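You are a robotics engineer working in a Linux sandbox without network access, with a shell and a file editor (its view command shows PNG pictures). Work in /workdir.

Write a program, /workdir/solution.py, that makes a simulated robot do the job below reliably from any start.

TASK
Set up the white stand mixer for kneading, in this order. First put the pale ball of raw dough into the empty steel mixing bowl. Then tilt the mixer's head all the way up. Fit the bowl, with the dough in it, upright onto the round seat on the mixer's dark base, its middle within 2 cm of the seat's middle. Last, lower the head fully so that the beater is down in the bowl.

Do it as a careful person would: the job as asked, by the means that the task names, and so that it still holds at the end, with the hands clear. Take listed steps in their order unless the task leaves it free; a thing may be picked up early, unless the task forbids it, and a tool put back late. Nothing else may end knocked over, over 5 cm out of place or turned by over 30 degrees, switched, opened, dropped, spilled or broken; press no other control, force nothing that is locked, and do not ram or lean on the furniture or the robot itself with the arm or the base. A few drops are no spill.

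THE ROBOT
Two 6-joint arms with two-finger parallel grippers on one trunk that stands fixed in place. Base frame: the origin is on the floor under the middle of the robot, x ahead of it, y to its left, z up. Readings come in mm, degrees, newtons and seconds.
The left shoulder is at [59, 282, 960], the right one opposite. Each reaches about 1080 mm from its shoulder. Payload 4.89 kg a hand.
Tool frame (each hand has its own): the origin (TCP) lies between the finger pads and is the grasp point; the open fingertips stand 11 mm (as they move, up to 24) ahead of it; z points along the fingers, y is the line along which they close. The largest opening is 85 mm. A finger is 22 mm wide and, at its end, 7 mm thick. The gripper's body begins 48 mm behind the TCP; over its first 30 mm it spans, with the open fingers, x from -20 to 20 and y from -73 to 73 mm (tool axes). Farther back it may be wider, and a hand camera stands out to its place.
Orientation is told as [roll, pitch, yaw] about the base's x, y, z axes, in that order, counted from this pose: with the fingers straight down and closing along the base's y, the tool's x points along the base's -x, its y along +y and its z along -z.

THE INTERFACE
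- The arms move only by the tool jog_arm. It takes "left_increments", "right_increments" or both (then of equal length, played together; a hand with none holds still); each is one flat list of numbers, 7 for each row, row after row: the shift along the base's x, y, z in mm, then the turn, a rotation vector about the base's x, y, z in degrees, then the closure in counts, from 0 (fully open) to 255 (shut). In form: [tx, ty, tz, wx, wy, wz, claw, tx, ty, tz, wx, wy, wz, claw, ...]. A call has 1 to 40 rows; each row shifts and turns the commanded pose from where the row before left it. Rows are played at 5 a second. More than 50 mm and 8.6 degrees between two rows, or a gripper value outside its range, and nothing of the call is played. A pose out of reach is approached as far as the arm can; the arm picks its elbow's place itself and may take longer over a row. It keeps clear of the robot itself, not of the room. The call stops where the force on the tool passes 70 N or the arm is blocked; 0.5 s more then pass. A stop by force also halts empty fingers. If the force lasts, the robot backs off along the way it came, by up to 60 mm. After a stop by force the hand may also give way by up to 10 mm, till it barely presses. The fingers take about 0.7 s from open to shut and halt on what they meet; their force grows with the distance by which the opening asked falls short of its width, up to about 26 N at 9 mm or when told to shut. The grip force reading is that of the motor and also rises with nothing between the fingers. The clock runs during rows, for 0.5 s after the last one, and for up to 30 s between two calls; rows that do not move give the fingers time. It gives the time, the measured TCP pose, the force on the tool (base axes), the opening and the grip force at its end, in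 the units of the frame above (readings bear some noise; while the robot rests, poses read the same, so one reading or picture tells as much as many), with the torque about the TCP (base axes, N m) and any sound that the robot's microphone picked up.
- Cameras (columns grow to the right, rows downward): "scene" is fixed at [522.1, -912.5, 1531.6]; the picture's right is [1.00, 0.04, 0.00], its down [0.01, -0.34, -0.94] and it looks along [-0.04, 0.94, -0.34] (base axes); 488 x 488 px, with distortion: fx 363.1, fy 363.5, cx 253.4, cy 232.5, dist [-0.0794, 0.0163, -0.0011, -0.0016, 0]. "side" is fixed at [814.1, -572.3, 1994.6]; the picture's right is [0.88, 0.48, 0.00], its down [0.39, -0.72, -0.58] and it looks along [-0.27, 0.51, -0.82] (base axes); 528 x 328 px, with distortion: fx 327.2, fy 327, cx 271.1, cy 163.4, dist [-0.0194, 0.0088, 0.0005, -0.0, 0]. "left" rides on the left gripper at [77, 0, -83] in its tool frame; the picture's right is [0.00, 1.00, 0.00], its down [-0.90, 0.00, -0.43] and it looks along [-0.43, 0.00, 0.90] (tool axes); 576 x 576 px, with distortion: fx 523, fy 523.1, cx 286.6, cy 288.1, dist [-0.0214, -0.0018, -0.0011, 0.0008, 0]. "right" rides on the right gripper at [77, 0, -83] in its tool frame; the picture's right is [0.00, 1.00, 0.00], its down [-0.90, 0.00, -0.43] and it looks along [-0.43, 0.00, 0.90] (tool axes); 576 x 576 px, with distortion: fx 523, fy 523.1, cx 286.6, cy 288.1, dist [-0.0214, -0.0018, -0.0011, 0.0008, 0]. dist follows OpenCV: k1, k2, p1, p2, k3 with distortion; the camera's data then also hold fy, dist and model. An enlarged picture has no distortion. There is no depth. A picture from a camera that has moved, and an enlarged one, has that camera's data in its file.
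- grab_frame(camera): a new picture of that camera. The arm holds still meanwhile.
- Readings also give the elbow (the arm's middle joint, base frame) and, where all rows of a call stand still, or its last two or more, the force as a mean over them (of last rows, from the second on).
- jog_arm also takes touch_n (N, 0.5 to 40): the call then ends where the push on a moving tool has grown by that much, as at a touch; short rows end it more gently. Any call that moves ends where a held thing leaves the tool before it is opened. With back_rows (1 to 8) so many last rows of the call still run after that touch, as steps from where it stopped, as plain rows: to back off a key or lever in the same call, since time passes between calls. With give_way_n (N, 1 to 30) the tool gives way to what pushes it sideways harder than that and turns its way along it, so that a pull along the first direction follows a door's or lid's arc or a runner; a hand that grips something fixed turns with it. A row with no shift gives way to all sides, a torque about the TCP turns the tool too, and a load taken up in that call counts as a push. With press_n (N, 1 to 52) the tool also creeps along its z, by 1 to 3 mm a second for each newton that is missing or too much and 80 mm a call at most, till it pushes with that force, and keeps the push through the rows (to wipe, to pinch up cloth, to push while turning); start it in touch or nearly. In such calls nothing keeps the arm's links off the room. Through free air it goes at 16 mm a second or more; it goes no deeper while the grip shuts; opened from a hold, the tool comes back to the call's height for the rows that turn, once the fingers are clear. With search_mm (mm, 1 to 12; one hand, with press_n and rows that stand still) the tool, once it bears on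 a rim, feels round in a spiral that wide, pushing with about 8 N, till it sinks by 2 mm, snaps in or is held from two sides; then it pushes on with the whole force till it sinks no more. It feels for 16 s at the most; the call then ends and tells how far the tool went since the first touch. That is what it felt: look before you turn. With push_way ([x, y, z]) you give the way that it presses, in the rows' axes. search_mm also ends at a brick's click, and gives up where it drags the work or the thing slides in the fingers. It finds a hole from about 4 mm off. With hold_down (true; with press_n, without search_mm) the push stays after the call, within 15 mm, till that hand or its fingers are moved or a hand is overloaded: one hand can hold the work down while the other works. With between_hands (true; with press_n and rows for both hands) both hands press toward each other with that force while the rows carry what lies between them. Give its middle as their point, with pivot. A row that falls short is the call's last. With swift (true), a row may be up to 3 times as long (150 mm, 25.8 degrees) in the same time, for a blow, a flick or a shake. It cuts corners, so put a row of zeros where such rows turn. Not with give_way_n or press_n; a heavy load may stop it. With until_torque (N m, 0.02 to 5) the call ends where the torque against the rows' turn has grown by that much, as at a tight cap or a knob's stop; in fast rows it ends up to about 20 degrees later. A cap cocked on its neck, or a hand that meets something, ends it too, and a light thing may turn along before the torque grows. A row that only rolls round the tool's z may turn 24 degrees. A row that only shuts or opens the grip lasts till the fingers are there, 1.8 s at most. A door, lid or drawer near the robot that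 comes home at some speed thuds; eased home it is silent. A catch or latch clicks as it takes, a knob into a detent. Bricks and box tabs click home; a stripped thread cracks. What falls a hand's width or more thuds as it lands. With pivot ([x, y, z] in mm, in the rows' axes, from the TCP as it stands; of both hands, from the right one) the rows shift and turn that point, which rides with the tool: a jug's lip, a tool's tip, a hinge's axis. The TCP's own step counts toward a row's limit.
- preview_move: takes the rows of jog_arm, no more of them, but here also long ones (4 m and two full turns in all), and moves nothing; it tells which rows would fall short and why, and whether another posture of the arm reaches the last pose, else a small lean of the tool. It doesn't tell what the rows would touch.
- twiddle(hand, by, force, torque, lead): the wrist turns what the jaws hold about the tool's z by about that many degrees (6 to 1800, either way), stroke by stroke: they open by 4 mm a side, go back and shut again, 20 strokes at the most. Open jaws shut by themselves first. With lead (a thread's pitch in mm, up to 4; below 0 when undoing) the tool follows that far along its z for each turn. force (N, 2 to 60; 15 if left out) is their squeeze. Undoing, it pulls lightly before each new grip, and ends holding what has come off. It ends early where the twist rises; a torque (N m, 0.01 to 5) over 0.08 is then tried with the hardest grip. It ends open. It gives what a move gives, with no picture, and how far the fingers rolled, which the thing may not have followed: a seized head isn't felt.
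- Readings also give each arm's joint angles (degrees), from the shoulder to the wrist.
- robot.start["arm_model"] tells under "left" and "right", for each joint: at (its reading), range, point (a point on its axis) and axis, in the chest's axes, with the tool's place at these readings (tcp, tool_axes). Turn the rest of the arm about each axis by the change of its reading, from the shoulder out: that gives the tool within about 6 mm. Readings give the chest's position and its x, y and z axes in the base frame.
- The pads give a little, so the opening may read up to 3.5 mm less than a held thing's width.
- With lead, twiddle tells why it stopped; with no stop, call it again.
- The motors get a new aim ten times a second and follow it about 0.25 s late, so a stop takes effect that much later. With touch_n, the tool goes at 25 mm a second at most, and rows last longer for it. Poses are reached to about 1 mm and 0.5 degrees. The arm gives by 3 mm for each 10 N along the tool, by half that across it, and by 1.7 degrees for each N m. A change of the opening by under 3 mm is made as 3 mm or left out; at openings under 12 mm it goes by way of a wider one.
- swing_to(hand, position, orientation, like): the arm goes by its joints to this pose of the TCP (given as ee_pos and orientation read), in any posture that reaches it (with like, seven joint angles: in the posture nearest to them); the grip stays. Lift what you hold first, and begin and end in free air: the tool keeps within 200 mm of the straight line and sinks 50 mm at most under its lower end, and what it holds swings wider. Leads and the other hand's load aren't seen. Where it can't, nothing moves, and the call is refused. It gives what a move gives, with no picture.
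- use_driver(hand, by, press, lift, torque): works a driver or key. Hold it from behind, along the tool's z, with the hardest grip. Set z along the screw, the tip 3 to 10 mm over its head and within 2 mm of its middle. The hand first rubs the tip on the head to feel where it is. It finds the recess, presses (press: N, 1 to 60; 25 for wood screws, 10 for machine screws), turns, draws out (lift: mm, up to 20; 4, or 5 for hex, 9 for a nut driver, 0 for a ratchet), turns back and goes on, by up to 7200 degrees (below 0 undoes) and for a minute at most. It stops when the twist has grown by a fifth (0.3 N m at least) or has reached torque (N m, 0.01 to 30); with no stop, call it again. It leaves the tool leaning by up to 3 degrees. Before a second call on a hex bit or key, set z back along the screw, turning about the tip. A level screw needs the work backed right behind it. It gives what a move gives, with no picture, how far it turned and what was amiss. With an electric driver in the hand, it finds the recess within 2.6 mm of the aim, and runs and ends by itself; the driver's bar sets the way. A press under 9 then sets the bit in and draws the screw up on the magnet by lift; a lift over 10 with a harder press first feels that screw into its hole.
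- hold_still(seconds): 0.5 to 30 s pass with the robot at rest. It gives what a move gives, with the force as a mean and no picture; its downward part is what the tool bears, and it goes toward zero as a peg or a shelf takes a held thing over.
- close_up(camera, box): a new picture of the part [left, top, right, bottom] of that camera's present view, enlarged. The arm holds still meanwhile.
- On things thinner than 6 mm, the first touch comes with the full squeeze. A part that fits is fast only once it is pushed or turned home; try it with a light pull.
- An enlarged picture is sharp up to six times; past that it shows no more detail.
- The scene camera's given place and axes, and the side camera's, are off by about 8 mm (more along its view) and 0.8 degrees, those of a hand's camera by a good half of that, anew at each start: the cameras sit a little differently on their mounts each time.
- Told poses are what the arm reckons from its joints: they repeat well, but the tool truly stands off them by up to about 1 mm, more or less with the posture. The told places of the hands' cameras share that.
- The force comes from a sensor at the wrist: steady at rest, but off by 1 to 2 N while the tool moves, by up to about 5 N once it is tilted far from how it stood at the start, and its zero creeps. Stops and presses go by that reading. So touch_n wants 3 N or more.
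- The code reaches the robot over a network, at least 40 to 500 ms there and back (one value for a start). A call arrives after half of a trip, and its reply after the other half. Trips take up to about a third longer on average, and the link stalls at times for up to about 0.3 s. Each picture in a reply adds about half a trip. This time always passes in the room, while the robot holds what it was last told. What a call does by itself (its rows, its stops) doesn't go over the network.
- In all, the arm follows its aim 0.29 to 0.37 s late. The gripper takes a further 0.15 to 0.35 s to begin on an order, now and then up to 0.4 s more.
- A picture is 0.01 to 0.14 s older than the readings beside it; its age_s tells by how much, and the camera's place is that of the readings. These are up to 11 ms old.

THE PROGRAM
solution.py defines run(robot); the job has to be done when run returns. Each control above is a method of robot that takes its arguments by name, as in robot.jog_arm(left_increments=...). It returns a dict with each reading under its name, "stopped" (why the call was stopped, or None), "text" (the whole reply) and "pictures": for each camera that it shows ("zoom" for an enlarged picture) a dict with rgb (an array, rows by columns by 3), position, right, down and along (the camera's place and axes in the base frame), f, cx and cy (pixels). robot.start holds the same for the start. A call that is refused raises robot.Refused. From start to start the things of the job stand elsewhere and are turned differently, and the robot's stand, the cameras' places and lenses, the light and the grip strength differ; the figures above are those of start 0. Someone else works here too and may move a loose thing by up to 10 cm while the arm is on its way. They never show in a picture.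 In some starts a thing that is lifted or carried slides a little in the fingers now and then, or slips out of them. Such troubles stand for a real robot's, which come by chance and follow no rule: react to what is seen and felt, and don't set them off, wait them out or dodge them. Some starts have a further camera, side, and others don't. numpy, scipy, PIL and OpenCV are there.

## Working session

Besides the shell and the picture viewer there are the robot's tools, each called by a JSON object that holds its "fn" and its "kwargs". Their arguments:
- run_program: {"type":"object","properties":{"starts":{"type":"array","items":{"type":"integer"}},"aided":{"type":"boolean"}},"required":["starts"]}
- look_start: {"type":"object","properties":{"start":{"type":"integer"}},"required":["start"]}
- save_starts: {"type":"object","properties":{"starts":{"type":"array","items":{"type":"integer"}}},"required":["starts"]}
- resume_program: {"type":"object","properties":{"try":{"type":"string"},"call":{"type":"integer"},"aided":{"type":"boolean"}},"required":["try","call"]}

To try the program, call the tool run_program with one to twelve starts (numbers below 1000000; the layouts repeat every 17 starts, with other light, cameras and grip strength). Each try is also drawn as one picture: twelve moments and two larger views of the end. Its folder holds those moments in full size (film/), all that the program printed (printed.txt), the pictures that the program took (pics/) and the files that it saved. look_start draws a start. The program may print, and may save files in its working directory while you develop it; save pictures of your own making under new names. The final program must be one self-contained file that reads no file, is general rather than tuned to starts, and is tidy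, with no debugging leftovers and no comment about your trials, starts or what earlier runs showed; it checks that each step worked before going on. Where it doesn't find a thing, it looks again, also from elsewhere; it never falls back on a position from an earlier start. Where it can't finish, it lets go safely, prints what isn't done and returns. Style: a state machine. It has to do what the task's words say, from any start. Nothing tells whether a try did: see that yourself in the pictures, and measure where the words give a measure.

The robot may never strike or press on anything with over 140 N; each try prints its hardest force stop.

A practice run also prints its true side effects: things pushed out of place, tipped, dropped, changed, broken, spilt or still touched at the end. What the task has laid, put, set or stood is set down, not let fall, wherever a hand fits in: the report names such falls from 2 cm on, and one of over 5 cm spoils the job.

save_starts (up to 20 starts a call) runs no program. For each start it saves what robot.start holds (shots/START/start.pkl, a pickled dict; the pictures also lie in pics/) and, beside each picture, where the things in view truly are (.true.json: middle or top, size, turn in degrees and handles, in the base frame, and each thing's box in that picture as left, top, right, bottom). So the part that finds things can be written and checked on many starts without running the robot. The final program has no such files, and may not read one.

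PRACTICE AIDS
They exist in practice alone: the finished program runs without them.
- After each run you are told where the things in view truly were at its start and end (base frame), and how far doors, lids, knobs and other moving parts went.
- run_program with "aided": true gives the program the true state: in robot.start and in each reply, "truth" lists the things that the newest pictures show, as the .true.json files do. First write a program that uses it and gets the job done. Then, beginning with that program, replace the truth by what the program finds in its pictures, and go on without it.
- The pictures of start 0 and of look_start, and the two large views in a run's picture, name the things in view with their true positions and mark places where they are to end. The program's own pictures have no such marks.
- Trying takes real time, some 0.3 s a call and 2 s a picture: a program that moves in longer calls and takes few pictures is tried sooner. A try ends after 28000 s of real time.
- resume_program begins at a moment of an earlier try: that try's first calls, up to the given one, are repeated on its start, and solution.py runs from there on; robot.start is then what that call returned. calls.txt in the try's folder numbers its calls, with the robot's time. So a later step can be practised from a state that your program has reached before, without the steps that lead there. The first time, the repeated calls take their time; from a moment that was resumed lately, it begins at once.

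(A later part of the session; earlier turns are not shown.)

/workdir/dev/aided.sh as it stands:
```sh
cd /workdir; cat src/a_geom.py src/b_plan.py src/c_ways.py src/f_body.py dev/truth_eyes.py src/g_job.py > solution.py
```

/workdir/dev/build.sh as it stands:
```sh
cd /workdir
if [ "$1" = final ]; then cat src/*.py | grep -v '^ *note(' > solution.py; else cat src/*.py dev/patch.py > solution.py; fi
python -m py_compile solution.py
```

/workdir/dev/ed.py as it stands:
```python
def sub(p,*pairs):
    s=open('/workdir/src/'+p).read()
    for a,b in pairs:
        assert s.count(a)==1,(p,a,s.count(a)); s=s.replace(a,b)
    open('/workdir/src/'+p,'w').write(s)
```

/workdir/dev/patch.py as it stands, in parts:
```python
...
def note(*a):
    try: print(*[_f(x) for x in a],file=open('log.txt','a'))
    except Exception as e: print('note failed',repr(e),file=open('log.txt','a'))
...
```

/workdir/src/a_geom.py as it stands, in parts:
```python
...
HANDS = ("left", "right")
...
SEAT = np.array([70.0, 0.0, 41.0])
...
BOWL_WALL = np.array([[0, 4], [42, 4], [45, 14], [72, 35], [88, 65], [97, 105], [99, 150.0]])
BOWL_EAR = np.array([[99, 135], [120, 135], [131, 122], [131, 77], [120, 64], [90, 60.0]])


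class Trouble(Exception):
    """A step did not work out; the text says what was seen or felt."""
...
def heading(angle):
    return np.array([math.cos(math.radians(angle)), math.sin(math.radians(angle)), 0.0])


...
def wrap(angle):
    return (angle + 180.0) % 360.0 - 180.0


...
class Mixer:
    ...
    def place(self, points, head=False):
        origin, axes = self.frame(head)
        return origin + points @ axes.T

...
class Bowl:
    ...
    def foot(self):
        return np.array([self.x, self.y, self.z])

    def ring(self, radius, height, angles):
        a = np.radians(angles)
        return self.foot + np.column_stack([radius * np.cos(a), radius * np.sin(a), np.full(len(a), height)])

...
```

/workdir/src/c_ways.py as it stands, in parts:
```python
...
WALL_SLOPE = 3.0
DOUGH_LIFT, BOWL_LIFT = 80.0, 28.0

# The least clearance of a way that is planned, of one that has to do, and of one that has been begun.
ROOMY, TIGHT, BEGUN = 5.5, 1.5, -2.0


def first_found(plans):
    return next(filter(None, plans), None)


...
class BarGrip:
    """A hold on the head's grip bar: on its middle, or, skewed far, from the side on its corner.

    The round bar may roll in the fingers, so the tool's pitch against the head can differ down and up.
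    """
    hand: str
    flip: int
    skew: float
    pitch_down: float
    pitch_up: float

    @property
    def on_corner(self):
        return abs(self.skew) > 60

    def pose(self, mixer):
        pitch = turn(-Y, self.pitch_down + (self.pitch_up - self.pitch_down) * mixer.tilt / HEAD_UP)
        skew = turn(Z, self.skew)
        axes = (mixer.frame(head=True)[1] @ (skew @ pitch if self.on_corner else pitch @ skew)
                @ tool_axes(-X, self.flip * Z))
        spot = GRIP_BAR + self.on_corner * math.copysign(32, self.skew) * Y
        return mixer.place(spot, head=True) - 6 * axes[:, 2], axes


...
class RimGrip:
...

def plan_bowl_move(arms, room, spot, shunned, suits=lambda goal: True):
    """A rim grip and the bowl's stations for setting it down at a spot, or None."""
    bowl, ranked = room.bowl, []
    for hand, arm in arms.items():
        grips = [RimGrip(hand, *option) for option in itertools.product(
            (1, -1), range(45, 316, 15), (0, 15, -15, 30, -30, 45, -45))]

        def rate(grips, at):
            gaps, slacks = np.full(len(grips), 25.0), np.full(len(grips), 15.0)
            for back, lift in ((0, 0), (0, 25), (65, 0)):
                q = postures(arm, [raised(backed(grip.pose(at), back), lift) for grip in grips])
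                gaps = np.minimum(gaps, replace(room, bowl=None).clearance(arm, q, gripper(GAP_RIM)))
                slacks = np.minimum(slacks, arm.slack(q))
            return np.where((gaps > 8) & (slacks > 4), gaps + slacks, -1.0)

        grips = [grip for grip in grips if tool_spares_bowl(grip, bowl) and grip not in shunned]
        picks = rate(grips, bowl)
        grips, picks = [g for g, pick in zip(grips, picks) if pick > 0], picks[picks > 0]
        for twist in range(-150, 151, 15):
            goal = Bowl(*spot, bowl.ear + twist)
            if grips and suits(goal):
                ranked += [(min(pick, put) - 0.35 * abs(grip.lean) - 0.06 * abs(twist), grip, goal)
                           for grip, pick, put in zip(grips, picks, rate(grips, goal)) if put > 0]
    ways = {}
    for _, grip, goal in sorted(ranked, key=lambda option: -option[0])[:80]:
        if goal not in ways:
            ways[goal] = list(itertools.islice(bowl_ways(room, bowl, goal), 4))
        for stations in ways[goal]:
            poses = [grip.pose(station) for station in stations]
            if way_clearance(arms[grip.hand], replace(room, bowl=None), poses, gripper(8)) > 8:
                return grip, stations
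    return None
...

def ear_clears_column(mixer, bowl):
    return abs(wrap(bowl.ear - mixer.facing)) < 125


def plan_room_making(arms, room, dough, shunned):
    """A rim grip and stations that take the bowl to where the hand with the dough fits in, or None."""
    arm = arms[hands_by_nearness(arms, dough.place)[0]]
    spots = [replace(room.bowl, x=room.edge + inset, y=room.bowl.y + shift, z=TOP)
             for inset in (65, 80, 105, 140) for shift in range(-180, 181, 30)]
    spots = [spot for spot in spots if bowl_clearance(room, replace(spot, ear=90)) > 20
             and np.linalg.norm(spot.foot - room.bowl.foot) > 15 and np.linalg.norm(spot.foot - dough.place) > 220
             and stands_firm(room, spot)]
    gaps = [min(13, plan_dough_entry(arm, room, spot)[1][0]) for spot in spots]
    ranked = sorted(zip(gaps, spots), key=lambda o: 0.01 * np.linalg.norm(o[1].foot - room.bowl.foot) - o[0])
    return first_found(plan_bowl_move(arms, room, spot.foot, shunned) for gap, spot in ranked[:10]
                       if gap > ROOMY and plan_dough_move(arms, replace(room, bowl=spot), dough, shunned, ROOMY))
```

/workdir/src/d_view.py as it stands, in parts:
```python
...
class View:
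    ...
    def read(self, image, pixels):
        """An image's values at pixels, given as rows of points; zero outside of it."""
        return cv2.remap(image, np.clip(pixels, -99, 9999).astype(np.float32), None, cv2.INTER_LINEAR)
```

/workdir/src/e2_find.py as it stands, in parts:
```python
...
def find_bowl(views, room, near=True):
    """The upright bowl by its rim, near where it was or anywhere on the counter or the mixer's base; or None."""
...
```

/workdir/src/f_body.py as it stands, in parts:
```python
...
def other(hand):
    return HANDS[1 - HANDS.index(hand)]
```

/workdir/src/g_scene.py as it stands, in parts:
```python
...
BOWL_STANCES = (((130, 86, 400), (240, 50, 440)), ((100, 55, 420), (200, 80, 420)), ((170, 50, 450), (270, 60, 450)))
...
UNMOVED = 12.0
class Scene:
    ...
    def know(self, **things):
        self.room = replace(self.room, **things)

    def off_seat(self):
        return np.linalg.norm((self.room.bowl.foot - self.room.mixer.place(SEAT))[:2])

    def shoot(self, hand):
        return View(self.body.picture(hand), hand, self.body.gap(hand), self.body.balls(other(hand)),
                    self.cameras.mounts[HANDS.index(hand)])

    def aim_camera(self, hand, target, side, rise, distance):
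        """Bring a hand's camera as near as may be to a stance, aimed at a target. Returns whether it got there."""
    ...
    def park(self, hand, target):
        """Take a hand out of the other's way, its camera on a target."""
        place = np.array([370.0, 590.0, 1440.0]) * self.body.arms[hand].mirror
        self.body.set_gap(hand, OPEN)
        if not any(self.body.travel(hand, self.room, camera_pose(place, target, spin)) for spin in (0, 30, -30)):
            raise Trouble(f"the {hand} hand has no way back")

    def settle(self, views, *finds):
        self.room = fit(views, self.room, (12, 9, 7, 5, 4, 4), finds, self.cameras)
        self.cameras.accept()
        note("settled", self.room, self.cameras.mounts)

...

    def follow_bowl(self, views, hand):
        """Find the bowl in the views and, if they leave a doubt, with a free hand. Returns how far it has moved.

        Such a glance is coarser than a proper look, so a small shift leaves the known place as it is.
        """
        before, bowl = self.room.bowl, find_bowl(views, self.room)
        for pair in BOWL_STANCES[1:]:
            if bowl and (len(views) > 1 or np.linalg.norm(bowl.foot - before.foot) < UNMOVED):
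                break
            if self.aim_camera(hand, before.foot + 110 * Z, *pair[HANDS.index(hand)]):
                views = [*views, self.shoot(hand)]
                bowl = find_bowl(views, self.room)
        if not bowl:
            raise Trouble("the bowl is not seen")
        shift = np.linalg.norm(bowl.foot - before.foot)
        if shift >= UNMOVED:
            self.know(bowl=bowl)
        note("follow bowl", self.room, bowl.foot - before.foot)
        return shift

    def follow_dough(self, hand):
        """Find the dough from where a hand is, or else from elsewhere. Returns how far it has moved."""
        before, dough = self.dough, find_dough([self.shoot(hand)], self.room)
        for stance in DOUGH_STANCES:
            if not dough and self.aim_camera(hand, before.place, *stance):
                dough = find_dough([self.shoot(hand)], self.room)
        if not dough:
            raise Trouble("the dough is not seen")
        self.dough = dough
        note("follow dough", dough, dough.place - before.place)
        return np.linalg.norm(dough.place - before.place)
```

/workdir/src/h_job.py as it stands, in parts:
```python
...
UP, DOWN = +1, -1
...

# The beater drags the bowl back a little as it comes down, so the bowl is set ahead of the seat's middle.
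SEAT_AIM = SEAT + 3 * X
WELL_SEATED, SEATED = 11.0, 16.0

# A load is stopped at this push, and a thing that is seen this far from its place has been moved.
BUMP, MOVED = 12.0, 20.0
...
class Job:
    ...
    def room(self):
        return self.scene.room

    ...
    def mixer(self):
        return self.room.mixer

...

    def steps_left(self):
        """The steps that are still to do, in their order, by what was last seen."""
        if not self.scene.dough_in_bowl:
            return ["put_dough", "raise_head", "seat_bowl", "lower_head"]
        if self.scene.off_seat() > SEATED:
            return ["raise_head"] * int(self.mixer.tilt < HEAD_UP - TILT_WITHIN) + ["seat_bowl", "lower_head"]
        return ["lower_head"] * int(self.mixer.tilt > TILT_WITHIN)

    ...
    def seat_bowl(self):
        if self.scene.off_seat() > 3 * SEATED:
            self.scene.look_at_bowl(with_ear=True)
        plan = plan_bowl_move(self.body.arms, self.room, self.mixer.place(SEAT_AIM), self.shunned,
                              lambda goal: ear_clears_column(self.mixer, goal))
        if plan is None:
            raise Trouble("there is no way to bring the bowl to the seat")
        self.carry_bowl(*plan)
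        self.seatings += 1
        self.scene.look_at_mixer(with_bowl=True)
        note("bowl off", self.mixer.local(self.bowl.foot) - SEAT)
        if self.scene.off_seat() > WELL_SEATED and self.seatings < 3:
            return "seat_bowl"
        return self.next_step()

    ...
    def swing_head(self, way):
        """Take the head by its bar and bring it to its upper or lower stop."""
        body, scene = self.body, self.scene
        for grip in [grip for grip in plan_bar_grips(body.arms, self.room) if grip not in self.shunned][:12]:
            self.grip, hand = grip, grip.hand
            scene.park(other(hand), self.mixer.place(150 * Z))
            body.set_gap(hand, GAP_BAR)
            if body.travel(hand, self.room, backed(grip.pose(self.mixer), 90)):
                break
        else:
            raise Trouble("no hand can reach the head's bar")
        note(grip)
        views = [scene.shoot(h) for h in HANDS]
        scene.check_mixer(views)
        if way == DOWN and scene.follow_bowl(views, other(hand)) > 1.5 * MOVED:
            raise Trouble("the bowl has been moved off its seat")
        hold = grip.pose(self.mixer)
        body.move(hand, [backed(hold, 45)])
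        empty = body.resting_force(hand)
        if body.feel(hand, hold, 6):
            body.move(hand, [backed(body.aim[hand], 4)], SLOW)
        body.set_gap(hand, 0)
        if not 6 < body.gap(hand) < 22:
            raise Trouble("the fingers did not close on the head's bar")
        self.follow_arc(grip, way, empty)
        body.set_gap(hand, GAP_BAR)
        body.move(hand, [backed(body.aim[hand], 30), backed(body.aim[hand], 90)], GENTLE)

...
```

```bash
cd /workdir && python - <<'E'
import sys; sys.path.insert(0,'dev')
from ed import sub
s=open('src/g_scene.py').read()
a=s.index('    def follow_bowl'); b=s.index('    def follow_dough')
s=s[:a]+'''    def follow_bowl(self, views, hand):
        """Returns how far the bowl has moved. Unless the views show it in its place, a parked hand looks closer."""
        before, bowl = self.room.bowl, find_bowl(views, self.room)
        note("follow bowl", bowl and bowl.foot - before.foot)
        if bowl and np.linalg.norm(bowl.foot - before.foot) < UNMOVED:
            return 0.0
        for pair in BOWL_STANCES[1:]:
            if self.aim_camera(hand, before.foot + 110 * Z, *pair[HANDS.index(hand)]):
                views = [*views, self.shoot(hand)]
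                bowl = find_bowl(views, self.room)
                if bowl:
                    break
        if not bowl:
            raise Trouble("the bowl is not seen")
        self.know(bowl=bowl)
        self.settle(views, rim_outline)
        self.park(hand, bowl.foot + 100 * Z)
        return np.linalg.norm(self.room.bowl.foot - before.foot)

'''+s[b:]
open('src/g_scene.py','w').write(s)
sub('g_scene.py',('''    def off_seat(self):
        return np.linalg.norm((self.room.bowl.foot - self.room.mixer.place(SEAT))[:2])

''',''))
sub('a_geom.py',
('''BOWL_EAR = np.array([[99, 135], [120, 135], [131, 122], [131, 77], [120, 64], [90, 60.0]])
''','''BOWL_EAR = np.array([[99, 135], [120, 135], [131, 122], [131, 77], [120, 64], [90, 60.0]])
EAR_SHIFT = 18.0
'''),
('''    def ring(self, radius, height, angles):
''','''    @property
    def middle(self):
        """The middle of the bowl's outline with its ear, at the height of its foot."""
        return self.foot + EAR_SHIFT * heading(self.ear)

    def ring(self, radius, height, angles):
'''))
sub('c_ways.py',
('''DOUGH_LIFT, BOWL_LIFT = 80.0, 28.0
''','''DOUGH_LIFT, BOWL_LIFT = 80.0, 28.0

# The beater drags the bowl back a little as it comes down, so the bowl is set ahead of the seat's middle.
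SEAT_AIM = SEAT + 3 * X
'''),
('''def plan_bowl_move(arms, room, spot, shunned, suits=lambda goal: True):
    """A rim grip and the bowl's stations for setting it down at a spot, or None."""
''','''def twisted(bowl, spot):
    """The bowl at a spot, in each turn that it may be given on its way there."""
    return [Bowl(*spot, bowl.ear + twist) for twist in range(-150, 151, 15)]


def seat_goals(mixer, bowl):
    """The bowl on the seat, its ear clear of the column, the seat's middle between its axis and its outline's."""
    goals = []
    for goal in twisted(bowl, mixer.place(SEAT_AIM)):
        if abs(wrap(goal.ear - mixer.facing)) < 125:
            local = mixer.local(goal.foot - 0.4 * (goal.middle - goal.foot))
            local[0] = max(local[0], SEAT[0])
            goals.append(Bowl(*mixer.place(local), goal.ear))
    return goals


def plan_bowl_move(arms, room, goals, shunned):
    """A rim grip and the bowl's stations for setting it down as one of the goals, or None."""
'''),
('''        for twist in range(-150, 151, 15):
            goal = Bowl(*spot, bowl.ear + twist)
            if grips and suits(goal):
                ranked += [(min(pick, put) - 0.35 * abs(grip.lean) - 0.06 * abs(twist), grip, goal)
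                           for grip, pick, put in zip(grips, picks, rate(grips, goal)) if put > 0]
''','''        for goal in goals if grips else ():
            ranked += [(min(pick, put) - 0.35 * abs(grip.lean) - 0.06 * abs(goal.ear - bowl.ear), grip, goal)
                       for grip, pick, put in zip(grips, picks, rate(grips, goal)) if put > 0]
'''),
('''def ear_clears_column(mixer, bowl):
    return abs(wrap(bowl.ear - mixer.facing)) < 125


''',''),
('''    return first_found(plan_bowl_move(arms, room, spot.foot, shunned) for gap, spot in ranked[:10]
''','''    return first_found(plan_bowl_move(arms, room, twisted(room.bowl, spot.foot), shunned) for gap, spot in ranked[:10]
'''))
sub('h_job.py',
('''# The beater drags the bowl back a little as it comes down, so the bowl is set ahead of the seat's middle.
SEAT_AIM = SEAT + 3 * X
WELL_SEATED, SEATED = 11.0, 16.0
''','''# How far the bowl may be off the seat's middle when it has just been set down, and at the end.
WELL_SEATED, SEATED = 16.5, 18.5
MAX_SEATINGS = 4
'''),
('''    def steps_left(self):
''','''    def off_seat(self):
        """How far the bowl is off the seat's middle: by its axis and, for some seatings, by its outline as well."""
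        middles = [self.bowl.foot] + [self.bowl.middle] * (self.seatings < MAX_SEATINGS)
        return max(np.linalg.norm((middle - self.mixer.place(SEAT))[:2]) for middle in middles)

    def steps_left(self):
'''),
('''        if self.scene.off_seat() > SEATED:''','''        if self.off_seat() > SEATED:'''),
('''        if self.scene.off_seat() > 3 * SEATED:''','''        if self.off_seat() > 3 * SEATED:'''),
('''        plan = plan_bowl_move(self.body.arms, self.room, self.mixer.place(SEAT_AIM), self.shunned,
                              lambda goal: ear_clears_column(self.mixer, goal))
''','''        plan = plan_bowl_move(self.body.arms, self.room, seat_goals(self.mixer, self.bowl), self.shunned)
'''),
('''        note("bowl off", self.mixer.local(self.bowl.foot) - SEAT)
        if self.scene.off_seat() > WELL_SEATED and self.seatings < 3:''','''        note("bowl off", self.mixer.local(self.bowl.foot) - SEAT, self.off_seat())
        if self.off_seat() > WELL_SEATED and self.seatings < MAX_SEATINGS:'''),
('''        note("bowl off", self.mixer.local(self.bowl.foot) - SEAT)
''','''        note("bowl off", self.mixer.local(self.bowl.foot) - SEAT, self.off_seat())
'''),
('''        if way == DOWN and scene.follow_bowl(views, other(hand)) > 1.5 * MOVED:
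''','''        if way == DOWN and scene.follow_bowl(views, other(hand)) >= UNMOVED:
'''))
E
grep -n "plan_bowl_move\|ear_clears\|SEAT_AIM" dev/*.py | grep -v final_v; cat dev/mc.py
```

```text
dev/g_job_aided.py:6:SEAT_AIM = SEAT + [3, 0, 0]
dev/g_job_aided.py:136:            plan = gap > 7 and plan_bowl_move(self.body.arms, self.room, self.bowl, spot.foot)
dev/g_job_aided.py:274:        plan = plan_bowl_move(self.body.arms, self.room, self.bowl, self.mixer.place(SEAT_AIM),
dev/g_job_aided.py:275:                              lambda goal: ear_clears_column(self.mixer, goal))
dev/mc.py:48:    r=noisy(room,rng); p=plan_bowl_move(ARMS,r,r.mixer.place(SEAT_AIM),set(),lambda goal:ear_clears_column(m,goal))
dev/t12.py:15:    p=plan_bowl_move(ARMS,room,m.place(SEAT_AIM),set(),lambda goal:ear_clears_column(m,goal)); out+=['bowl',p and astuple(p[0])]
dev/t2.py:12:    up=replace(m,tilt=50); r=plan_bowl_move(arms,replace(room,mixer=up),b,m.place(SEAT+[3,0,0]),lambda g:ear_clears_column(m,g))
"Monte Carlo of the planners: mc.py SEED N MODE LAYOUTS ; mode n=noise only, m=moved things"
exec(open('/workdir/dev/data.py').read())
import time
seed,N,mode=int(sys.argv[1]),int(sys.argv[2]),sys.argv[3]
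LAY={s:layout(s) for s in range(17)}
def noisy(room,rng):
    m,b=room.mixer,room.bowl
    return replace(room,mixer=replace(m,x=m.x+rng.normal()*1.5,y=m.y+rng.normal()*1.5,facing=m.facing+rng.normal()*.2),bowl=replace(b,x=b.x+rng.normal()*1.5,y=b.y+rng.normal()*1.5))
def nudge(rng):
    return rng.uniform(40,100)*heading(rng.uniform(0,360))
def free_bowl(room,b,d,edge):
    return b.x>edge+50 and bowl_clearance(replace(room,posts=(room.posts[0][:2]+(100,1155),)),b)>3 and box_distance(room.mixer.local(b.foot),*BODY_BOXES[0])>75 and np.linalg.norm(b.foot-d)>170
def move_bowl(room,d,edge,rng):
    for _ in range(100):
        n=nudge(rng); b=replace(room.bowl,x=room.bowl.x+n[0],y=room.bowl.y+n[1],ear=room.bowl.ear+rng.uniform(-20,20))
        if free_bowl(room,b,d,edge): return replace(room,bowl=b)
    return room
def setup(s,k):
    rng=np.random.default_rng([seed,s,k]); st,m,b,d,edge=LAY[s]
    room=Room(edge+rng.uniform(-5,10),m,b,((d[0]+138,d[1]+838,140,1155),(d[0]+95,d[1]-260,85,1015)))
    what=rng.choice(['bowl','dough','late']) if mode=='m' else ''
    if what=='bowl': room=move_bowl(room,d,edge,rng)
    if what=='dough':
        for _ in range(100):
            e=d+nudge(rng)
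            if e[0]>edge+55 and box_distance(m.local(e)*[1,1,0],*BODY_BOXES[0])>60 and np.linalg.norm((e-[d[0]+95,d[1]-260,0])[:2])>190: d=e; break
    return rng,room,d,edge,what
def trial(s,k):
    rng,room,d,edge,what=setup(s,k); m=room.mixer
    patch=lambda:Patch(d+[*rng.normal(size=2)*3,0],110,125,0,0,0,True,1)
    out=[]; margins=[ROOMY]
    for tries in range(4):
        r=noisy(room,rng); dough=patch(); p=None
        for mg in margins:
            p=p or plan_dough_move(ARMS,r,dough,set(),mg)
            if p: break
        if p: break
        margins=[ROOMY,TIGHT]; q=plan_room_making(ARMS,noisy(room,rng),dough,set())
        out.append('room' if q else 'noroom')
        if q: g=q[1][-1]; room=replace(room,bowl=replace(g,x=g.x+rng.normal()*3,y=g.y+rng.normal()*3))
    else: return 'FAIL dough',what,out,np.array(astuple(room.bowl)),d
    g,entry=p; out.append(g.hand[0]+'%d'%g.lean+'t'*(mg!=ROOMY))
    if not first_found(plan_dough_carry(ARMS[g.hand],r,raised(g.pose(patch().place+3*Z),80),(dough_entry(r.bowl,entry)[0],entry),x) for x in (ROOMY,TIGHT,BEGUN)): out.append('NOCARRY')
    n=len(plan_bar_grips(ARMS,noisy(room,rng)))
    if not n: return 'FAIL bar',what,out,np.array(astuple(room.bowl))
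    room=replace(room,mixer=replace(m,tilt=50))
    if what=='late': room=move_bowl(room,d,edge,rng)
    r=noisy(room,rng); p=plan_bowl_move(ARMS,r,r.mixer.place(SEAT_AIM),set(),lambda goal:ear_clears_column(m,goal))
    if not p: return 'FAIL bowl',what,out,np.array(astuple(room.bowl))
    n2=len(plan_bar_grips(ARMS,replace(r,bowl=p[1][-1])))
    if not n2: return 'FAIL bar2',what,out
    return ','.join(out)+'/%d'%min(n,n2)
if __name__=='__main__':
  for s in map(int,sys.argv[4:] or range(17)):
    t=time.time(); res=[trial(s,k) for k in range(N)]
    import collections
    ok=[r.split('/') for r in res if isinstance(r,str)]
    print(s,dict(collections.Counter(r[0] for r in ok)),'minbar',min([int(r[1]) for r in ok],default=0),'%.0fs'%(time.time()-t),flush=True)
    for k,r in enumerate(res):
        if not isinstance(r,str): print('    ',k,*r,flush=True)
```

```bash
cd /workdir && export OMP_NUM_THREADS=1 && sed -i 's/plan_bowl_move(ARMS,r,r.mixer.place(SEAT_AIM),set(),lambda goal:ear_clears_column(m,goal))/plan_bowl_move(ARMS,r,seat_goals(r.mixer,r.bowl),set())/' dev/mc.py && sed -i "s|return ','.join(out)+'/%d'%min(n,n2)|return ','.join(out)+' ear%d'%(10*round(wrap(p[1][-1].ear-m.facing)/10))*(mode=='n')+'/%d'%min(n,n2)|" dev/mc.py && (timeout 550 python dev/mc.py 7 4 n 0 1 2 3 4 5 6 7 8 > /tmp/m1.txt 2>&1 & timeout 550 python dev/mc.py 7 4 n 9 10 11 12 13 14 15 16 > /tmp/m2.txt 2>&1; wait); cat /tmp/m1.txt /tmp/m2.txt
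```

```text
0 {'r0 ear120': 4} minbar 348 15s
1 {'r0 ear90': 4} minbar 134 15s
2 {'r0 ear-90': 4} minbar 76 15s
3 {'r0 ear-100': 4} minbar 76 12s
4 {'room,r0 ear-120': 4} minbar 334 56s
5 {'r0 ear-90': 4} minbar 40 14s
6 {'r0 ear-110': 4} minbar 170 13s
7 {'r0 ear120': 4} minbar 312 13s
8 {'r0 ear-100': 2, 'r0 ear-110': 2} minbar 24 13s
9 {'r0 ear-120': 4} minbar 198 13s
10 {'r0 ear120': 4} minbar 66 14s
11 {'r0 ear120': 4} minbar 362 15s
12 {'r0 ear120': 4} minbar 12 13s
13 {'r0 ear90': 4} minbar 148 14s
14 {'room,r0 ear120': 4} minbar 358 60s
15 {'r0 ear120': 4} minbar 100 11s
16 {'room,r0 ear120': 4} minbar 306 59s
```

```bash
cd /workdir && export OMP_NUM_THREADS=1 && (timeout 560 python dev/mc.py 8 10 m 0 1 2 3 4 5 6 7 8 > /tmp/m1.txt 2>&1 & timeout 560 python dev/mc.py 8 10 m 9 10 11 12 13 14 15 16 > /tmp/m2.txt 2>&1; wait); cat /tmp/m1.txt /tmp/m2.txt; sh dev/build.sh; cat dev/sum.py
```

```text
0 {'r0': 10} minbar 344 34s
1 {'r0': 10} minbar 134 32s
2 {'r0': 10} minbar 60 29s
3 {'r0': 10} minbar 68 24s
4 {'room,r0': 10} minbar 326 125s
5 {'r0': 10} minbar 40 31s
6 {'r0': 10} minbar 170 29s
7 {'r0': 8, 'room,r0': 2} minbar 302 51s
8 {'r0': 10} minbar 20 30s
9 {'r0': 8, 'room,r0': 1} minbar 200 47s
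     0 FAIL bowl late ['r0'] [813.8 135.5 910.   11.2]
10 {'r0': 10} minbar 64 31s
11 {'r0': 7, 'room,r0': 3} minbar 346 61s
12 {'r0': 10} minbar 12 27s
13 {'r0': 10} minbar 140 29s
14 {'room,r0': 10} minbar 358 133s
15 {'r0': 9, 'room,r0': 1} minbar 100 45s
16 {'r0': 1, 'room,r0': 9} minbar 300 117s
"short summary of dev runs: sum.py RUNPREFIX"
import sys,glob,re,pickle
for d in sorted(glob.glob(f'/workdir/runs/{sys.argv[1]}*/')):
    L=[re.sub(r'\s+',' ',l.strip()).replace('[ ','[').replace(' ]',']') for l in open(d+'log.txt')]
    print('==',d.split('/')[-2],' '.join(l.split()[1][:6] for l in L if l.startswith('STATE')))
    for l in L:
        if re.match(r'TROUBLE|CRASH|PREVIEW|MISS',l) or l.startswith('STOP') and 'tool change' not in l: print('  ',l[:170])
    g=lambda k,f:' '.join(f(l) for l in L if l.startswith(k))
    print('   ear',g('ear',lambda l:l.split()[1][:-2]+l.split()[2][0]+'/'+l.split()[4]),'| dough',g('dough weight',lambda l:' '.join(l.split()[2:5])),g('dough down',lambda l:l.split()[4]),'| bowl',g('bowl weight',lambda l:' '.join(l.split()[2:4])),'| off',g('bowl off',lambda l:l[9:-4]+']'),'| fb',g('follow bowl',lambda l:'%.0f'%sum(float(x)**2 for x in l[l.rindex('[')+1:-1].split())**.5),'| chk',max([max(abs(float(x)) for x in l[13:-1].split()[:2]) for l in L if l.startswith('check mixer [')],default=0),sum(l=='check mixer None' for l in L))
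    if len(sys.argv)>2:
        o=0
        for f in sorted(glob.glob(d+'v*.pkl')):
            p=pickle.load(open(f,'rb'))
            if 'stand mixer beater' in p['fresh']:
                a=p['truth']['stand mixer beater']['now']; print('  ',p['n'],p['by'][-2][:7],p['by'][-1][:7],a,end='')
        print()
```

{"fn": "run_program", "kwargs": {"starts": [123455,123453,3030,123459,123462,123463,123464,123466], "aided": true}}

```text
start 123455: the program ran to its end; ended at 392 s after 220 calls; force stops 0; side effects: none; picture: runs/021_start123455/film.png
truly, at the start (base frame, mm): ball of dough middle [680.0, -450.0, 929.0]; stand mixer head middle [949.0, -179.0, 1196.0], turned to -0.0 degrees (shut 0.0, open 50.0); mixer bowl middle [643.0, 58.0, 985.0], turned 0.0 degrees; stand mixer middle [949.0, -190.0, 1022.0], turned -2.0 degrees; kettle lid middle [819.0, 385.0, 1125.0], turned to -0.0 degrees (shut 0.0, open 82.0); kettle switch middle [721.0, 333.0, 948.0], turned to 0.0 degrees (shut 0.0, open 14.0); kettle middle [818.0, 357.0, 1024.0], turned -90.0 degrees; kettle base middle [818.0, 388.0, 921.0], turned -90.0 degrees
truly, at the end (base frame, mm): ball of dough middle [949.0, -254.0, 984.0]; mixer bowl top [938.0, -257.0, 957.0], turned -2.0 degrees; stand mixer head middle [949.0, -179.0, 1197.0], turned to 0.5 degrees (shut 0.0, open 50.0); mixer bowl middle [956.0, -258.0, 1026.0], turned -2.0 degrees; stand mixer middle [949.0, -190.0, 1022.0], turned -2.0 degrees; stand mixer speed dial middle [1025.0, -107.0, 1198.0], turned to 0.0 degrees (shut 0.0, open 120.0); kettle lid middle [819.0, 385.0, 1125.0], turned to -0.0 degrees (shut 0.0, open 82.0)
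truly, parts that move: stand mixer head turns from 0 (shut) to 50 (open) degrees: -0 at the start, -0 to 50 on the way, 0.5 at the end; kettle lid turns from 0 (shut) to 82 (open) degrees: -0 at the start, -0 to -0 on the way, -0 at the end; kettle switch turns from 0 (shut) to 14 (open) degrees: 0 at the start, 0 to 0 on the way, 0 at the end; stand mixer beater turns from 0 (shut) to 180 (open) degrees: 0 at the start, 0 to 5.4 on the way, 0.8 at the end; stand mixer speed dial turns from 0 (shut) to 120 (open) degrees: 0 at the start, 0 to 0 on the way, 0 at the end; top oven counter drawer slides from 0 (shut) to 475 (open) mm: 0 at the start, 0 to 0 on the way, 0 at the end; second oven counter drawer slides from 0 (shut) to 475 (open) mm: 0 at the start, 0 to 0 on the way, 0 at the end
Done: the dough is in the bowl, the bowl on its seat and the head down.

start 123453: the program ran to its end; ended at 635 s after 435 calls; force stops 0; side effects: none; picture: runs/021_start123453/film.png
truly, at the start (base frame, mm): ball of dough middle [680.0, -400.0, 929.0]; mixer bowl top [755.0, 153.0, 916.0], turned 0.0 degrees; stand mixer head middle [781.0, -105.0, 1196.0], turned to -0.0 degrees (shut 0.0, open 50.0); mixer bowl middle [773.0, 153.0, 985.0], turned 0.0 degrees; stand mixer middle [770.0, -104.0, 1022.0], turned -94.0 degrees; stand mixer beater middle [700.0, -99.0, 1041.0], turned to 0.0 degrees (shut 0.0, open 180.0); stand mixer speed dial middle [850.0, -182.0, 1198.0], turned to 0.0 degrees (shut 0.0, open 120.0); kettle lid middle [819.0, 435.0, 1125.0], turned to -0.0 degrees (shut 0.0, open 82.0); kettle switch middle [721.0, 383.0, 948.0], turned to 0.0 degrees (shut 0.0, open 14.0); kettle middle [818.0, 407.0, 1024.0], turned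 -90.0 degrees
truly, at the end (base frame, mm): ball of dough middle [716.0, -104.0, 985.0]; mixer bowl top [710.0, -91.0, 957.0], turned -69.0 degrees; stand mixer head middle [781.0, -105.0, 1196.0], turned to 0.4 degrees (shut 0.0, open 50.0); mixer bowl middle [716.0, -108.0, 1026.0], turned -69.0 degrees; stand mixer middle [770.0, -104.0, 1022.0], turned -94.0 degrees
truly, parts that move: stand mixer head turns from 0 (shut) to 50 (open) degrees: -0 at the start, -0 to 50 on the way, 0.4 at the end; stand mixer beater turns from 0 (shut) to 180 (open) degrees: 0 at the start, -9.6 to 3.1 on the way, -8.3 at the end; stand mixer speed dial turns from 0 (shut) to 120 (open) degrees: 0 at the start, 0 to 0 on the way, 0 at the end; kettle lid turns from 0 (shut) to 82 (open) degrees: -0 at the start, -0 to -0 on the way, -0 at the end; kettle switch turns from 0 (shut) to 14 (open) degrees: 0 at the start, 0 to 0 on the way, 0 at the end; top oven counter drawer slides from 0 (shut) to 475 (open) mm: 0 at the start, 0 to 0 on the way, 0 at the end; second oven counter drawer slides from 0 (shut) to 475 (open) mm: 0 at the start, 0 to 0 on the way, 0 at the end
Done: the dough is in the bowl, the bowl on its seat and the head down.

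start 3030: the program ran to its end; ended at 426 s after 263 calls; force stops 0; side effects: none; picture: runs/021_start3030/film.png
truly, at the start (base frame, mm): ball of dough middle [680.0, -350.0, 929.0]; mixer bowl top [670.0, 195.0, 916.0], turned 0.0 degrees; stand mixer head middle [736.0, -95.0, 1196.0], turned to -0.0 degrees (shut 0.0, open 50.0); mixer bowl middle [688.0, 195.0, 985.0], turned 0.0 degrees; stand mixer middle [726.0, -92.0, 1022.0], turned -105.0 degrees; stand mixer speed dial middle [789.0, -185.0, 1198.0], turned to 0.0 degrees (shut 0.0, open 120.0); stand mixer beater middle [659.0, -74.0, 1041.0], turned to 0.0 degrees (shut 0.0, open 180.0); kettle switch middle [721.0, 433.0, 948.0], turned to 0.0 degrees (shut 0.0, open 14.0); kettle lid middle [819.0, 485.0, 1125.0], turned to -0.0 degrees (shut 0.0, open 82.0); kettle middle [818.0, 457.0, 1024.0], turned -90.0 degrees
truly, at the end (base frame, mm): ball of dough middle [678.0, -70.0, 987.0]; stand mixer head middle [737.0, -95.0, 1196.0], turned to 0.3 degrees (shut 0.0, open 50.0); mixer bowl middle [673.0, -67.0, 1026.0], turned 45.0 degrees; stand mixer middle [726.0, -92.0, 1022.0], turned -105.0 degrees
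truly, parts that move: stand mixer head turns from 0 (shut) to 50 (open) degrees: -0 at the start, -0 to 50 on the way, 0.3 at the end; stand mixer speed dial turns from 0 (shut) to 120 (open) degrees: 0 at the start, 0 to 0 on the way, 0 at the end; stand mixer beater turns from 0 (shut) to 180 (open) degrees: 0 at the start, 0 to 6.4 on the way, 6.4 at the end; kettle switch turns from 0 (shut) to 14 (open) degrees: 0 at the start, 0 to 0 on the way, 0 at the end; kettle lid turns from 0 (shut) to 82 (open) degrees: -0 at the start, -0 to -0 on the way, -0 at the end; top oven counter drawer slides from 0 (shut) to 475 (open) mm: 0 at the start, 0 to 0 on the way, 0 at the end; second oven counter drawer slides from 0 (shut) to 475 (open) mm: 0 at the start, 0 to 0 on the way, 0 at the end
Done: the dough is in the bowl, the bowl on its seat and the head down.

start 123459: the program ran to its end; ended at 447 s after 247 calls; force stops 0; side effects: none; picture: runs/021_start123459/film.png
truly, at the start (base frame, mm): ball of dough middle [680.0, -450.0, 929.0]; mixer bowl top [631.0, 76.0, 916.0], turned 0.0 degrees; stand mixer head middle [916.0, -128.0, 1196.0], turned to -0.0 degrees (shut 0.0, open 50.0); mixer bowl middle [649.0, 76.0, 985.0], turned 0.0 degrees; stand mixer middle [916.0, -117.0, 1022.0], turned 178.0 degrees; stand mixer speed dial middle [840.0, -199.0, 1198.0], turned to 0.0 degrees (shut 0.0, open 120.0); kettle lid middle [819.0, 385.0, 1125.0], turned to -0.0 degrees (shut 0.0, open 82.0); kettle switch middle [721.0, 333.0, 948.0], turned to 0.0 degrees (shut 0.0, open 14.0); kettle middle [818.0, 357.0, 1024.0], turned -90.0 degrees; kettle base middle [818.0, 388.0, 921.0], turned -90.0 degrees
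truly, at the end (base frame, mm): ball of dough middle [911.0, -70.0, 985.0]; mixer bowl top [910.0, -49.0, 957.0], turned -11.0 degrees; stand mixer head middle [916.0, -128.0, 1197.0], turned to 0.4 degrees (shut 0.0, open 50.0); mixer bowl middle [928.0, -53.0, 1026.0], turned -11.0 degrees; stand mixer middle [916.0, -117.0, 1022.0], turned 178.0 degrees; stand mixer speed dial middle [840.0, -199.0, 1198.0], turned to 0.0 degrees (shut 0.0, open 120.0); kettle lid middle [819.0, 385.0, 1125.0], turned to -0.0 degrees (shut 0.0, open 82.0)
truly, parts that move: stand mixer head turns from 0 (shut) to 50 (open) degrees: -0 at the start, -0 to 50 on the way, 0.4 at the end; stand mixer speed dial turns from 0 (shut) to 120 (open) degrees: 0 at the start, 0 to 0 on the way, 0 at the end; kettle lid turns from 0 (shut) to 82 (open) degrees: -0 at the start, -0 to -0 on the way, -0 at the end; kettle switch turns from 0 (shut) to 14 (open) degrees: 0 at the start, 0 to 0 on the way, 0 at the end; stand mixer beater turns from 0 (shut) to 180 (open) degrees: 0 at the start, -16.5 to 0.1 on the way, -16.5 at the end; top oven counter drawer slides from 0 (shut) to 475 (open) mm: 0 at the start, 0 to 0 on the way, 0 at the end; second oven counter drawer slides from 0 (shut) to 475 (open) mm: 0 at the start, 0 to 0 on the way, 0 at the end
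seat_bowl: the right hand stopped on its way: stopped in row 7 (right hand): the held thing left the tool; the commanded pose is now the measured one
Done: the dough is in the bowl, the bowl on its seat and the head down.

start 123462: the program ran to its end; ended at 370 s after 217 calls; force stops 0; side effects: none; picture: runs/021_start123462/film.png
truly, at the start (base frame, mm): ball of dough middle [680.0, -350.0, 929.0]; mixer bowl top [626.0, 204.0, 916.0], turned 0.0 degrees; stand mixer head middle [960.0, 9.0, 1196.0], turned to -0.0 degrees (shut 0.0, open 50.0); mixer bowl middle [644.0, 204.0, 985.0], turned 0.0 degrees; stand mixer middle [958.0, 20.0, 1022.0], turned -172.0 degrees; stand mixer speed dial middle [898.0, -74.0, 1198.0], turned to 0.0 degrees (shut 0.0, open 120.0)
truly, at the end (base frame, mm): ball of dough middle [961.0, 83.0, 985.0]; mixer bowl top [945.0, 83.0, 957.0], turned 2.0 degrees; stand mixer head middle [960.0, 9.0, 1197.0], turned to 0.5 degrees (shut 0.0, open 50.0); mixer bowl middle [963.0, 84.0, 1026.0], turned 2.0 degrees; stand mixer middle [958.0, 20.0, 1022.0], turned -172.0 degrees; kettle lid middle [819.0, 485.0, 1125.0], turned to -0.0 degrees (shut 0.0, open 82.0); stand mixer speed dial middle [898.0, -75.0, 1198.0], turned to 0.0 degrees (shut 0.0, open 120.0); kettle middle [818.0, 457.0, 1024.0], turned -90.0 degrees
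truly, parts that move: stand mixer head turns from 0 (shut) to 50 (open) degrees: -0 at the start, -0 to 50 on the way, 0.5 at the end; stand mixer speed dial turns from 0 (shut) to 120 (open) degrees: 0 at the start, 0 to 0 on the way, 0 at the end; kettle switch turns from 0 (shut) to 14 (open) degrees: 0 at the start, 0 to 0 on the way, 0 at the end; kettle lid turns from 0 (shut) to 82 (open) degrees: -0 at the start, -0 to -0 on the way, -0 at the end; stand mixer beater turns from 0 (shut) to 180 (open) degrees: 0 at the start, 0 to 20.1 on the way, 19.7 at the end; top oven counter drawer slides from 0 (shut) to 475 (open) mm: 0 at the start, 0 to 0 on the way, 0 at the end; second oven counter drawer slides from 0 (shut) to 475 (open) mm: 0 at the start, 0 to 0 on the way, 0 at the end
Done: the dough is in the bowl, the bowl on its seat and the head down.

start 123463: the program ran to its end; ended at 1173 s after 714 calls; force stops 0; side effects: none; picture: runs/021_start123463/film.png
truly, at the start (base frame, mm): ball of dough middle [680.0, -450.0, 929.0]; stand mixer head middle [827.0, -206.0, 1196.0], turned to -0.0 degrees (shut 0.0, open 50.0); mixer bowl middle [761.0, 125.0, 985.0], turned 0.0 degrees; stand mixer middle [817.0, -201.0, 1022.0], turned -116.0 degrees; stand mixer beater middle [754.0, -170.0, 1041.0], turned to 0.0 degrees (shut 0.0, open 180.0); kettle lid middle [819.0, 385.0, 1125.0], turned to -0.0 degrees (shut 0.0, open 82.0); stand mixer speed dial middle [861.0, -304.0, 1198.0], turned to 0.0 degrees (shut 0.0, open 120.0); kettle switch middle [721.0, 333.0, 948.0], turned to 0.0 degrees (shut 0.0, open 14.0); kettle middle [818.0, 357.0, 1024.0], turned -90.0 degrees; kettle base middle [818.0, 388.0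, 921.0], turned -90.0 degrees
truly, at the end (base frame, mm): ball of dough middle [775.0, -168.0, 987.0]; stand mixer head middle [827.0, -206.0, 1196.0], turned to 0.3 degrees (shut 0.0, open 50.0); mixer bowl middle [773.0, -166.0, 1026.0], turned 35.0 degrees; stand mixer middle [817.0, -201.0, 1022.0], turned -116.0 degrees
truly, parts that move: stand mixer head turns from 0 (shut) to 50 (open) degrees: -0 at the start, -0 to 50 on the way, 0.3 at the end; stand mixer beater turns from 0 (shut) to 180 (open) degrees: 0 at the start, 0 to 23.6 on the way, 22.9 at the end; kettle lid turns from 0 (shut) to 82 (open) degrees: -0 at the start, -0 to -0 on the way, -0 at the end; stand mixer speed dial turns from 0 (shut) to 120 (open) degrees: 0 at the start, 0 to 0 on the way, 0 at the end; kettle switch turns from 0 (shut) to 14 (open) degrees: 0 at the start, 0 to 0 on the way, 0 at the end; top oven counter drawer slides from 0 (shut) to 475 (open) mm: 0 at the start, 0 to 0 on the way, 0 at the end; second oven counter drawer slides from 0 (shut) to 475 (open) mm: 0 at the start, 0 to 0 on the way, 0 at the end
Done: the dough is in the bowl, the bowl on its seat and the head down.

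start 123464: the program ran to its end; ended at 529 s after 318 calls; force stops 0; side effects: none; picture: runs/021_start123464/film.png
truly, at the start (base frame, mm): ball of dough middle [680.0, -400.0, 929.0]; mixer bowl top [626.0, 170.0, 916.0], turned 0.0 degrees; stand mixer head middle [948.0, -111.0, 1196.0], turned to -0.0 degrees (shut 0.0, open 50.0); mixer bowl middle [644.0, 170.0, 985.0], turned 0.0 degrees; stand mixer middle [937.0, -112.0, 1022.0], turned -87.0 degrees; kettle lid middle [819.0, 435.0, 1125.0], turned to -0.0 degrees (shut 0.0, open 82.0); kettle switch middle [721.0, 383.0, 948.0], turned to 0.0 degrees (shut 0.0, open 14.0); kettle middle [818.0, 407.0, 1024.0], turned -90.0 degrees; stand mixer beater middle [867.0, -116.0, 1041.0], turned to 0.0 degrees (shut 0.0, open 180.0)
truly, at the end (base frame, mm): ball of dough middle [854.0, -110.0, 984.0]; mixer bowl top [836.0, -113.0, 957.0], turned -63.0 degrees; stand mixer head middle [919.0, -117.0, 1196.0], turned to 0.3 degrees (shut 0.0, open 50.0); mixer bowl middle [844.0, -130.0, 1026.0], turned -63.0 degrees; stand mixer middle [908.0, -117.0, 1022.0], turned -90.0 degrees; kettle lid middle [819.0, 435.0, 1125.0], turned to -0.0 degrees (shut 0.0, open 82.0)
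truly, parts that move: stand mixer head turns from 0 (shut) to 50 (open) degrees: -0 at the start, -0 to 50 on the way, 0.3 at the end; kettle lid turns from 0 (shut) to 82 (open) degrees: -0 at the start, -0 to -0 on the way, -0 at the end; kettle switch turns from 0 (shut) to 14 (open) degrees: 0 at the start, 0 to 0 on the way, 0 at the end; stand mixer beater turns from 0 (shut) to 180 (open) degrees: 0 at the start, -23.1 to 0.1 on the way, -23.1 at the end; stand mixer speed dial turns from 0 (shut) to 120 (open) degrees: 0 at the start, 0 to 0 on the way, 0 at the end; top oven counter drawer slides from 0 (shut) to 475 (open) mm: 0 at the start, 0 to 0 on the way, 0 at the end; second oven counter drawer slides from 0 (shut) to 475 (open) mm: 0 at the start, 0 to 0 on the way, 0 at the end
seat_bowl: the left hand stopped on its way: stopped in row 5 (left hand): the force on the tool changed by as much as was asked; the commanded pose now lies on the row's line, as far along as the tool got
seat_bowl: the right hand stopped on its way: stopped in row 16 (right hand): the force on the tool changed by as much as was asked; the commanded pose now lies on the row's line, as far along as the tool got
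Done: the dough is in the bowl, the bowl on its seat and the head down.

start 123466: the program ran to its end; ended at 370 s after 215 calls; force stops 0; side effects: none; picture: runs/021_start123466/film.png
truly, at the start (base frame, mm): ball of dough middle [730.0, -400.0, 929.0]; stand mixer head middle [993.0, -97.0, 1196.0], turned to -0.0 degrees (shut 0.0, open 50.0); mixer bowl middle [747.0, 161.0, 985.0], turned 0.0 degrees; stand mixer middle [982.0, -97.0, 1022.0], turned -93.0 degrees; kettle switch middle [771.0, 383.0, 948.0], turned to 0.0 degrees (shut 0.0, open 14.0); kettle lid middle [869.0, 435.0, 1125.0], turned to -0.0 degrees (shut 0.0, open 82.0); kettle middle [868.0, 407.0, 1024.0], turned -90.0 degrees
truly, at the end (base frame, mm): ball of dough middle [909.0, -88.0, 987.0]; mixer bowl top [889.0, -85.0, 957.0], turned -68.0 degrees; stand mixer head middle [969.0, -92.0, 1196.0], turned to 0.2 degrees (shut 0.0, open 50.0); mixer bowl middle [895.0, -102.0, 1026.0], turned -68.0 degrees; stand mixer middle [958.0, -93.0, 1022.0], turned -90.0 degrees; kettle lid middle [869.0, 435.0, 1125.0], turned to -0.0 degrees (shut 0.0, open 82.0)
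truly, parts that move: stand mixer head turns from 0 (shut) to 50 (open) degrees: -0 at the start, -0 to 50 on the way, 0.2 at the end; kettle switch turns from 0 (shut) to 14 (open) degrees: 0 at the start, 0 to 0 on the way, 0 at the end; kettle lid turns from 0 (shut) to 82 (open) degrees: -0 at the start, -0 to -0 on the way, -0 at the end; stand mixer beater turns from 0 (shut) to 180 (open) degrees: 0 at the start, 0 to 37.5 on the way, 25.3 at the end; stand mixer speed dial turns from 0 (shut) to 120 (open) degrees: 0 at the start, 0 to 0 on the way, 0 at the end; top oven counter drawer slides from 0 (shut) to 475 (open) mm: 0 at the start, 0 to 0 on the way, 0 at the end; second oven counter drawer slides from 0 (shut) to 475 (open) mm: 0 at the start, 0 to 0 on the way, 0 at the end
Done: the dough is in the bowl, the bowl on its seat and the head down.
```

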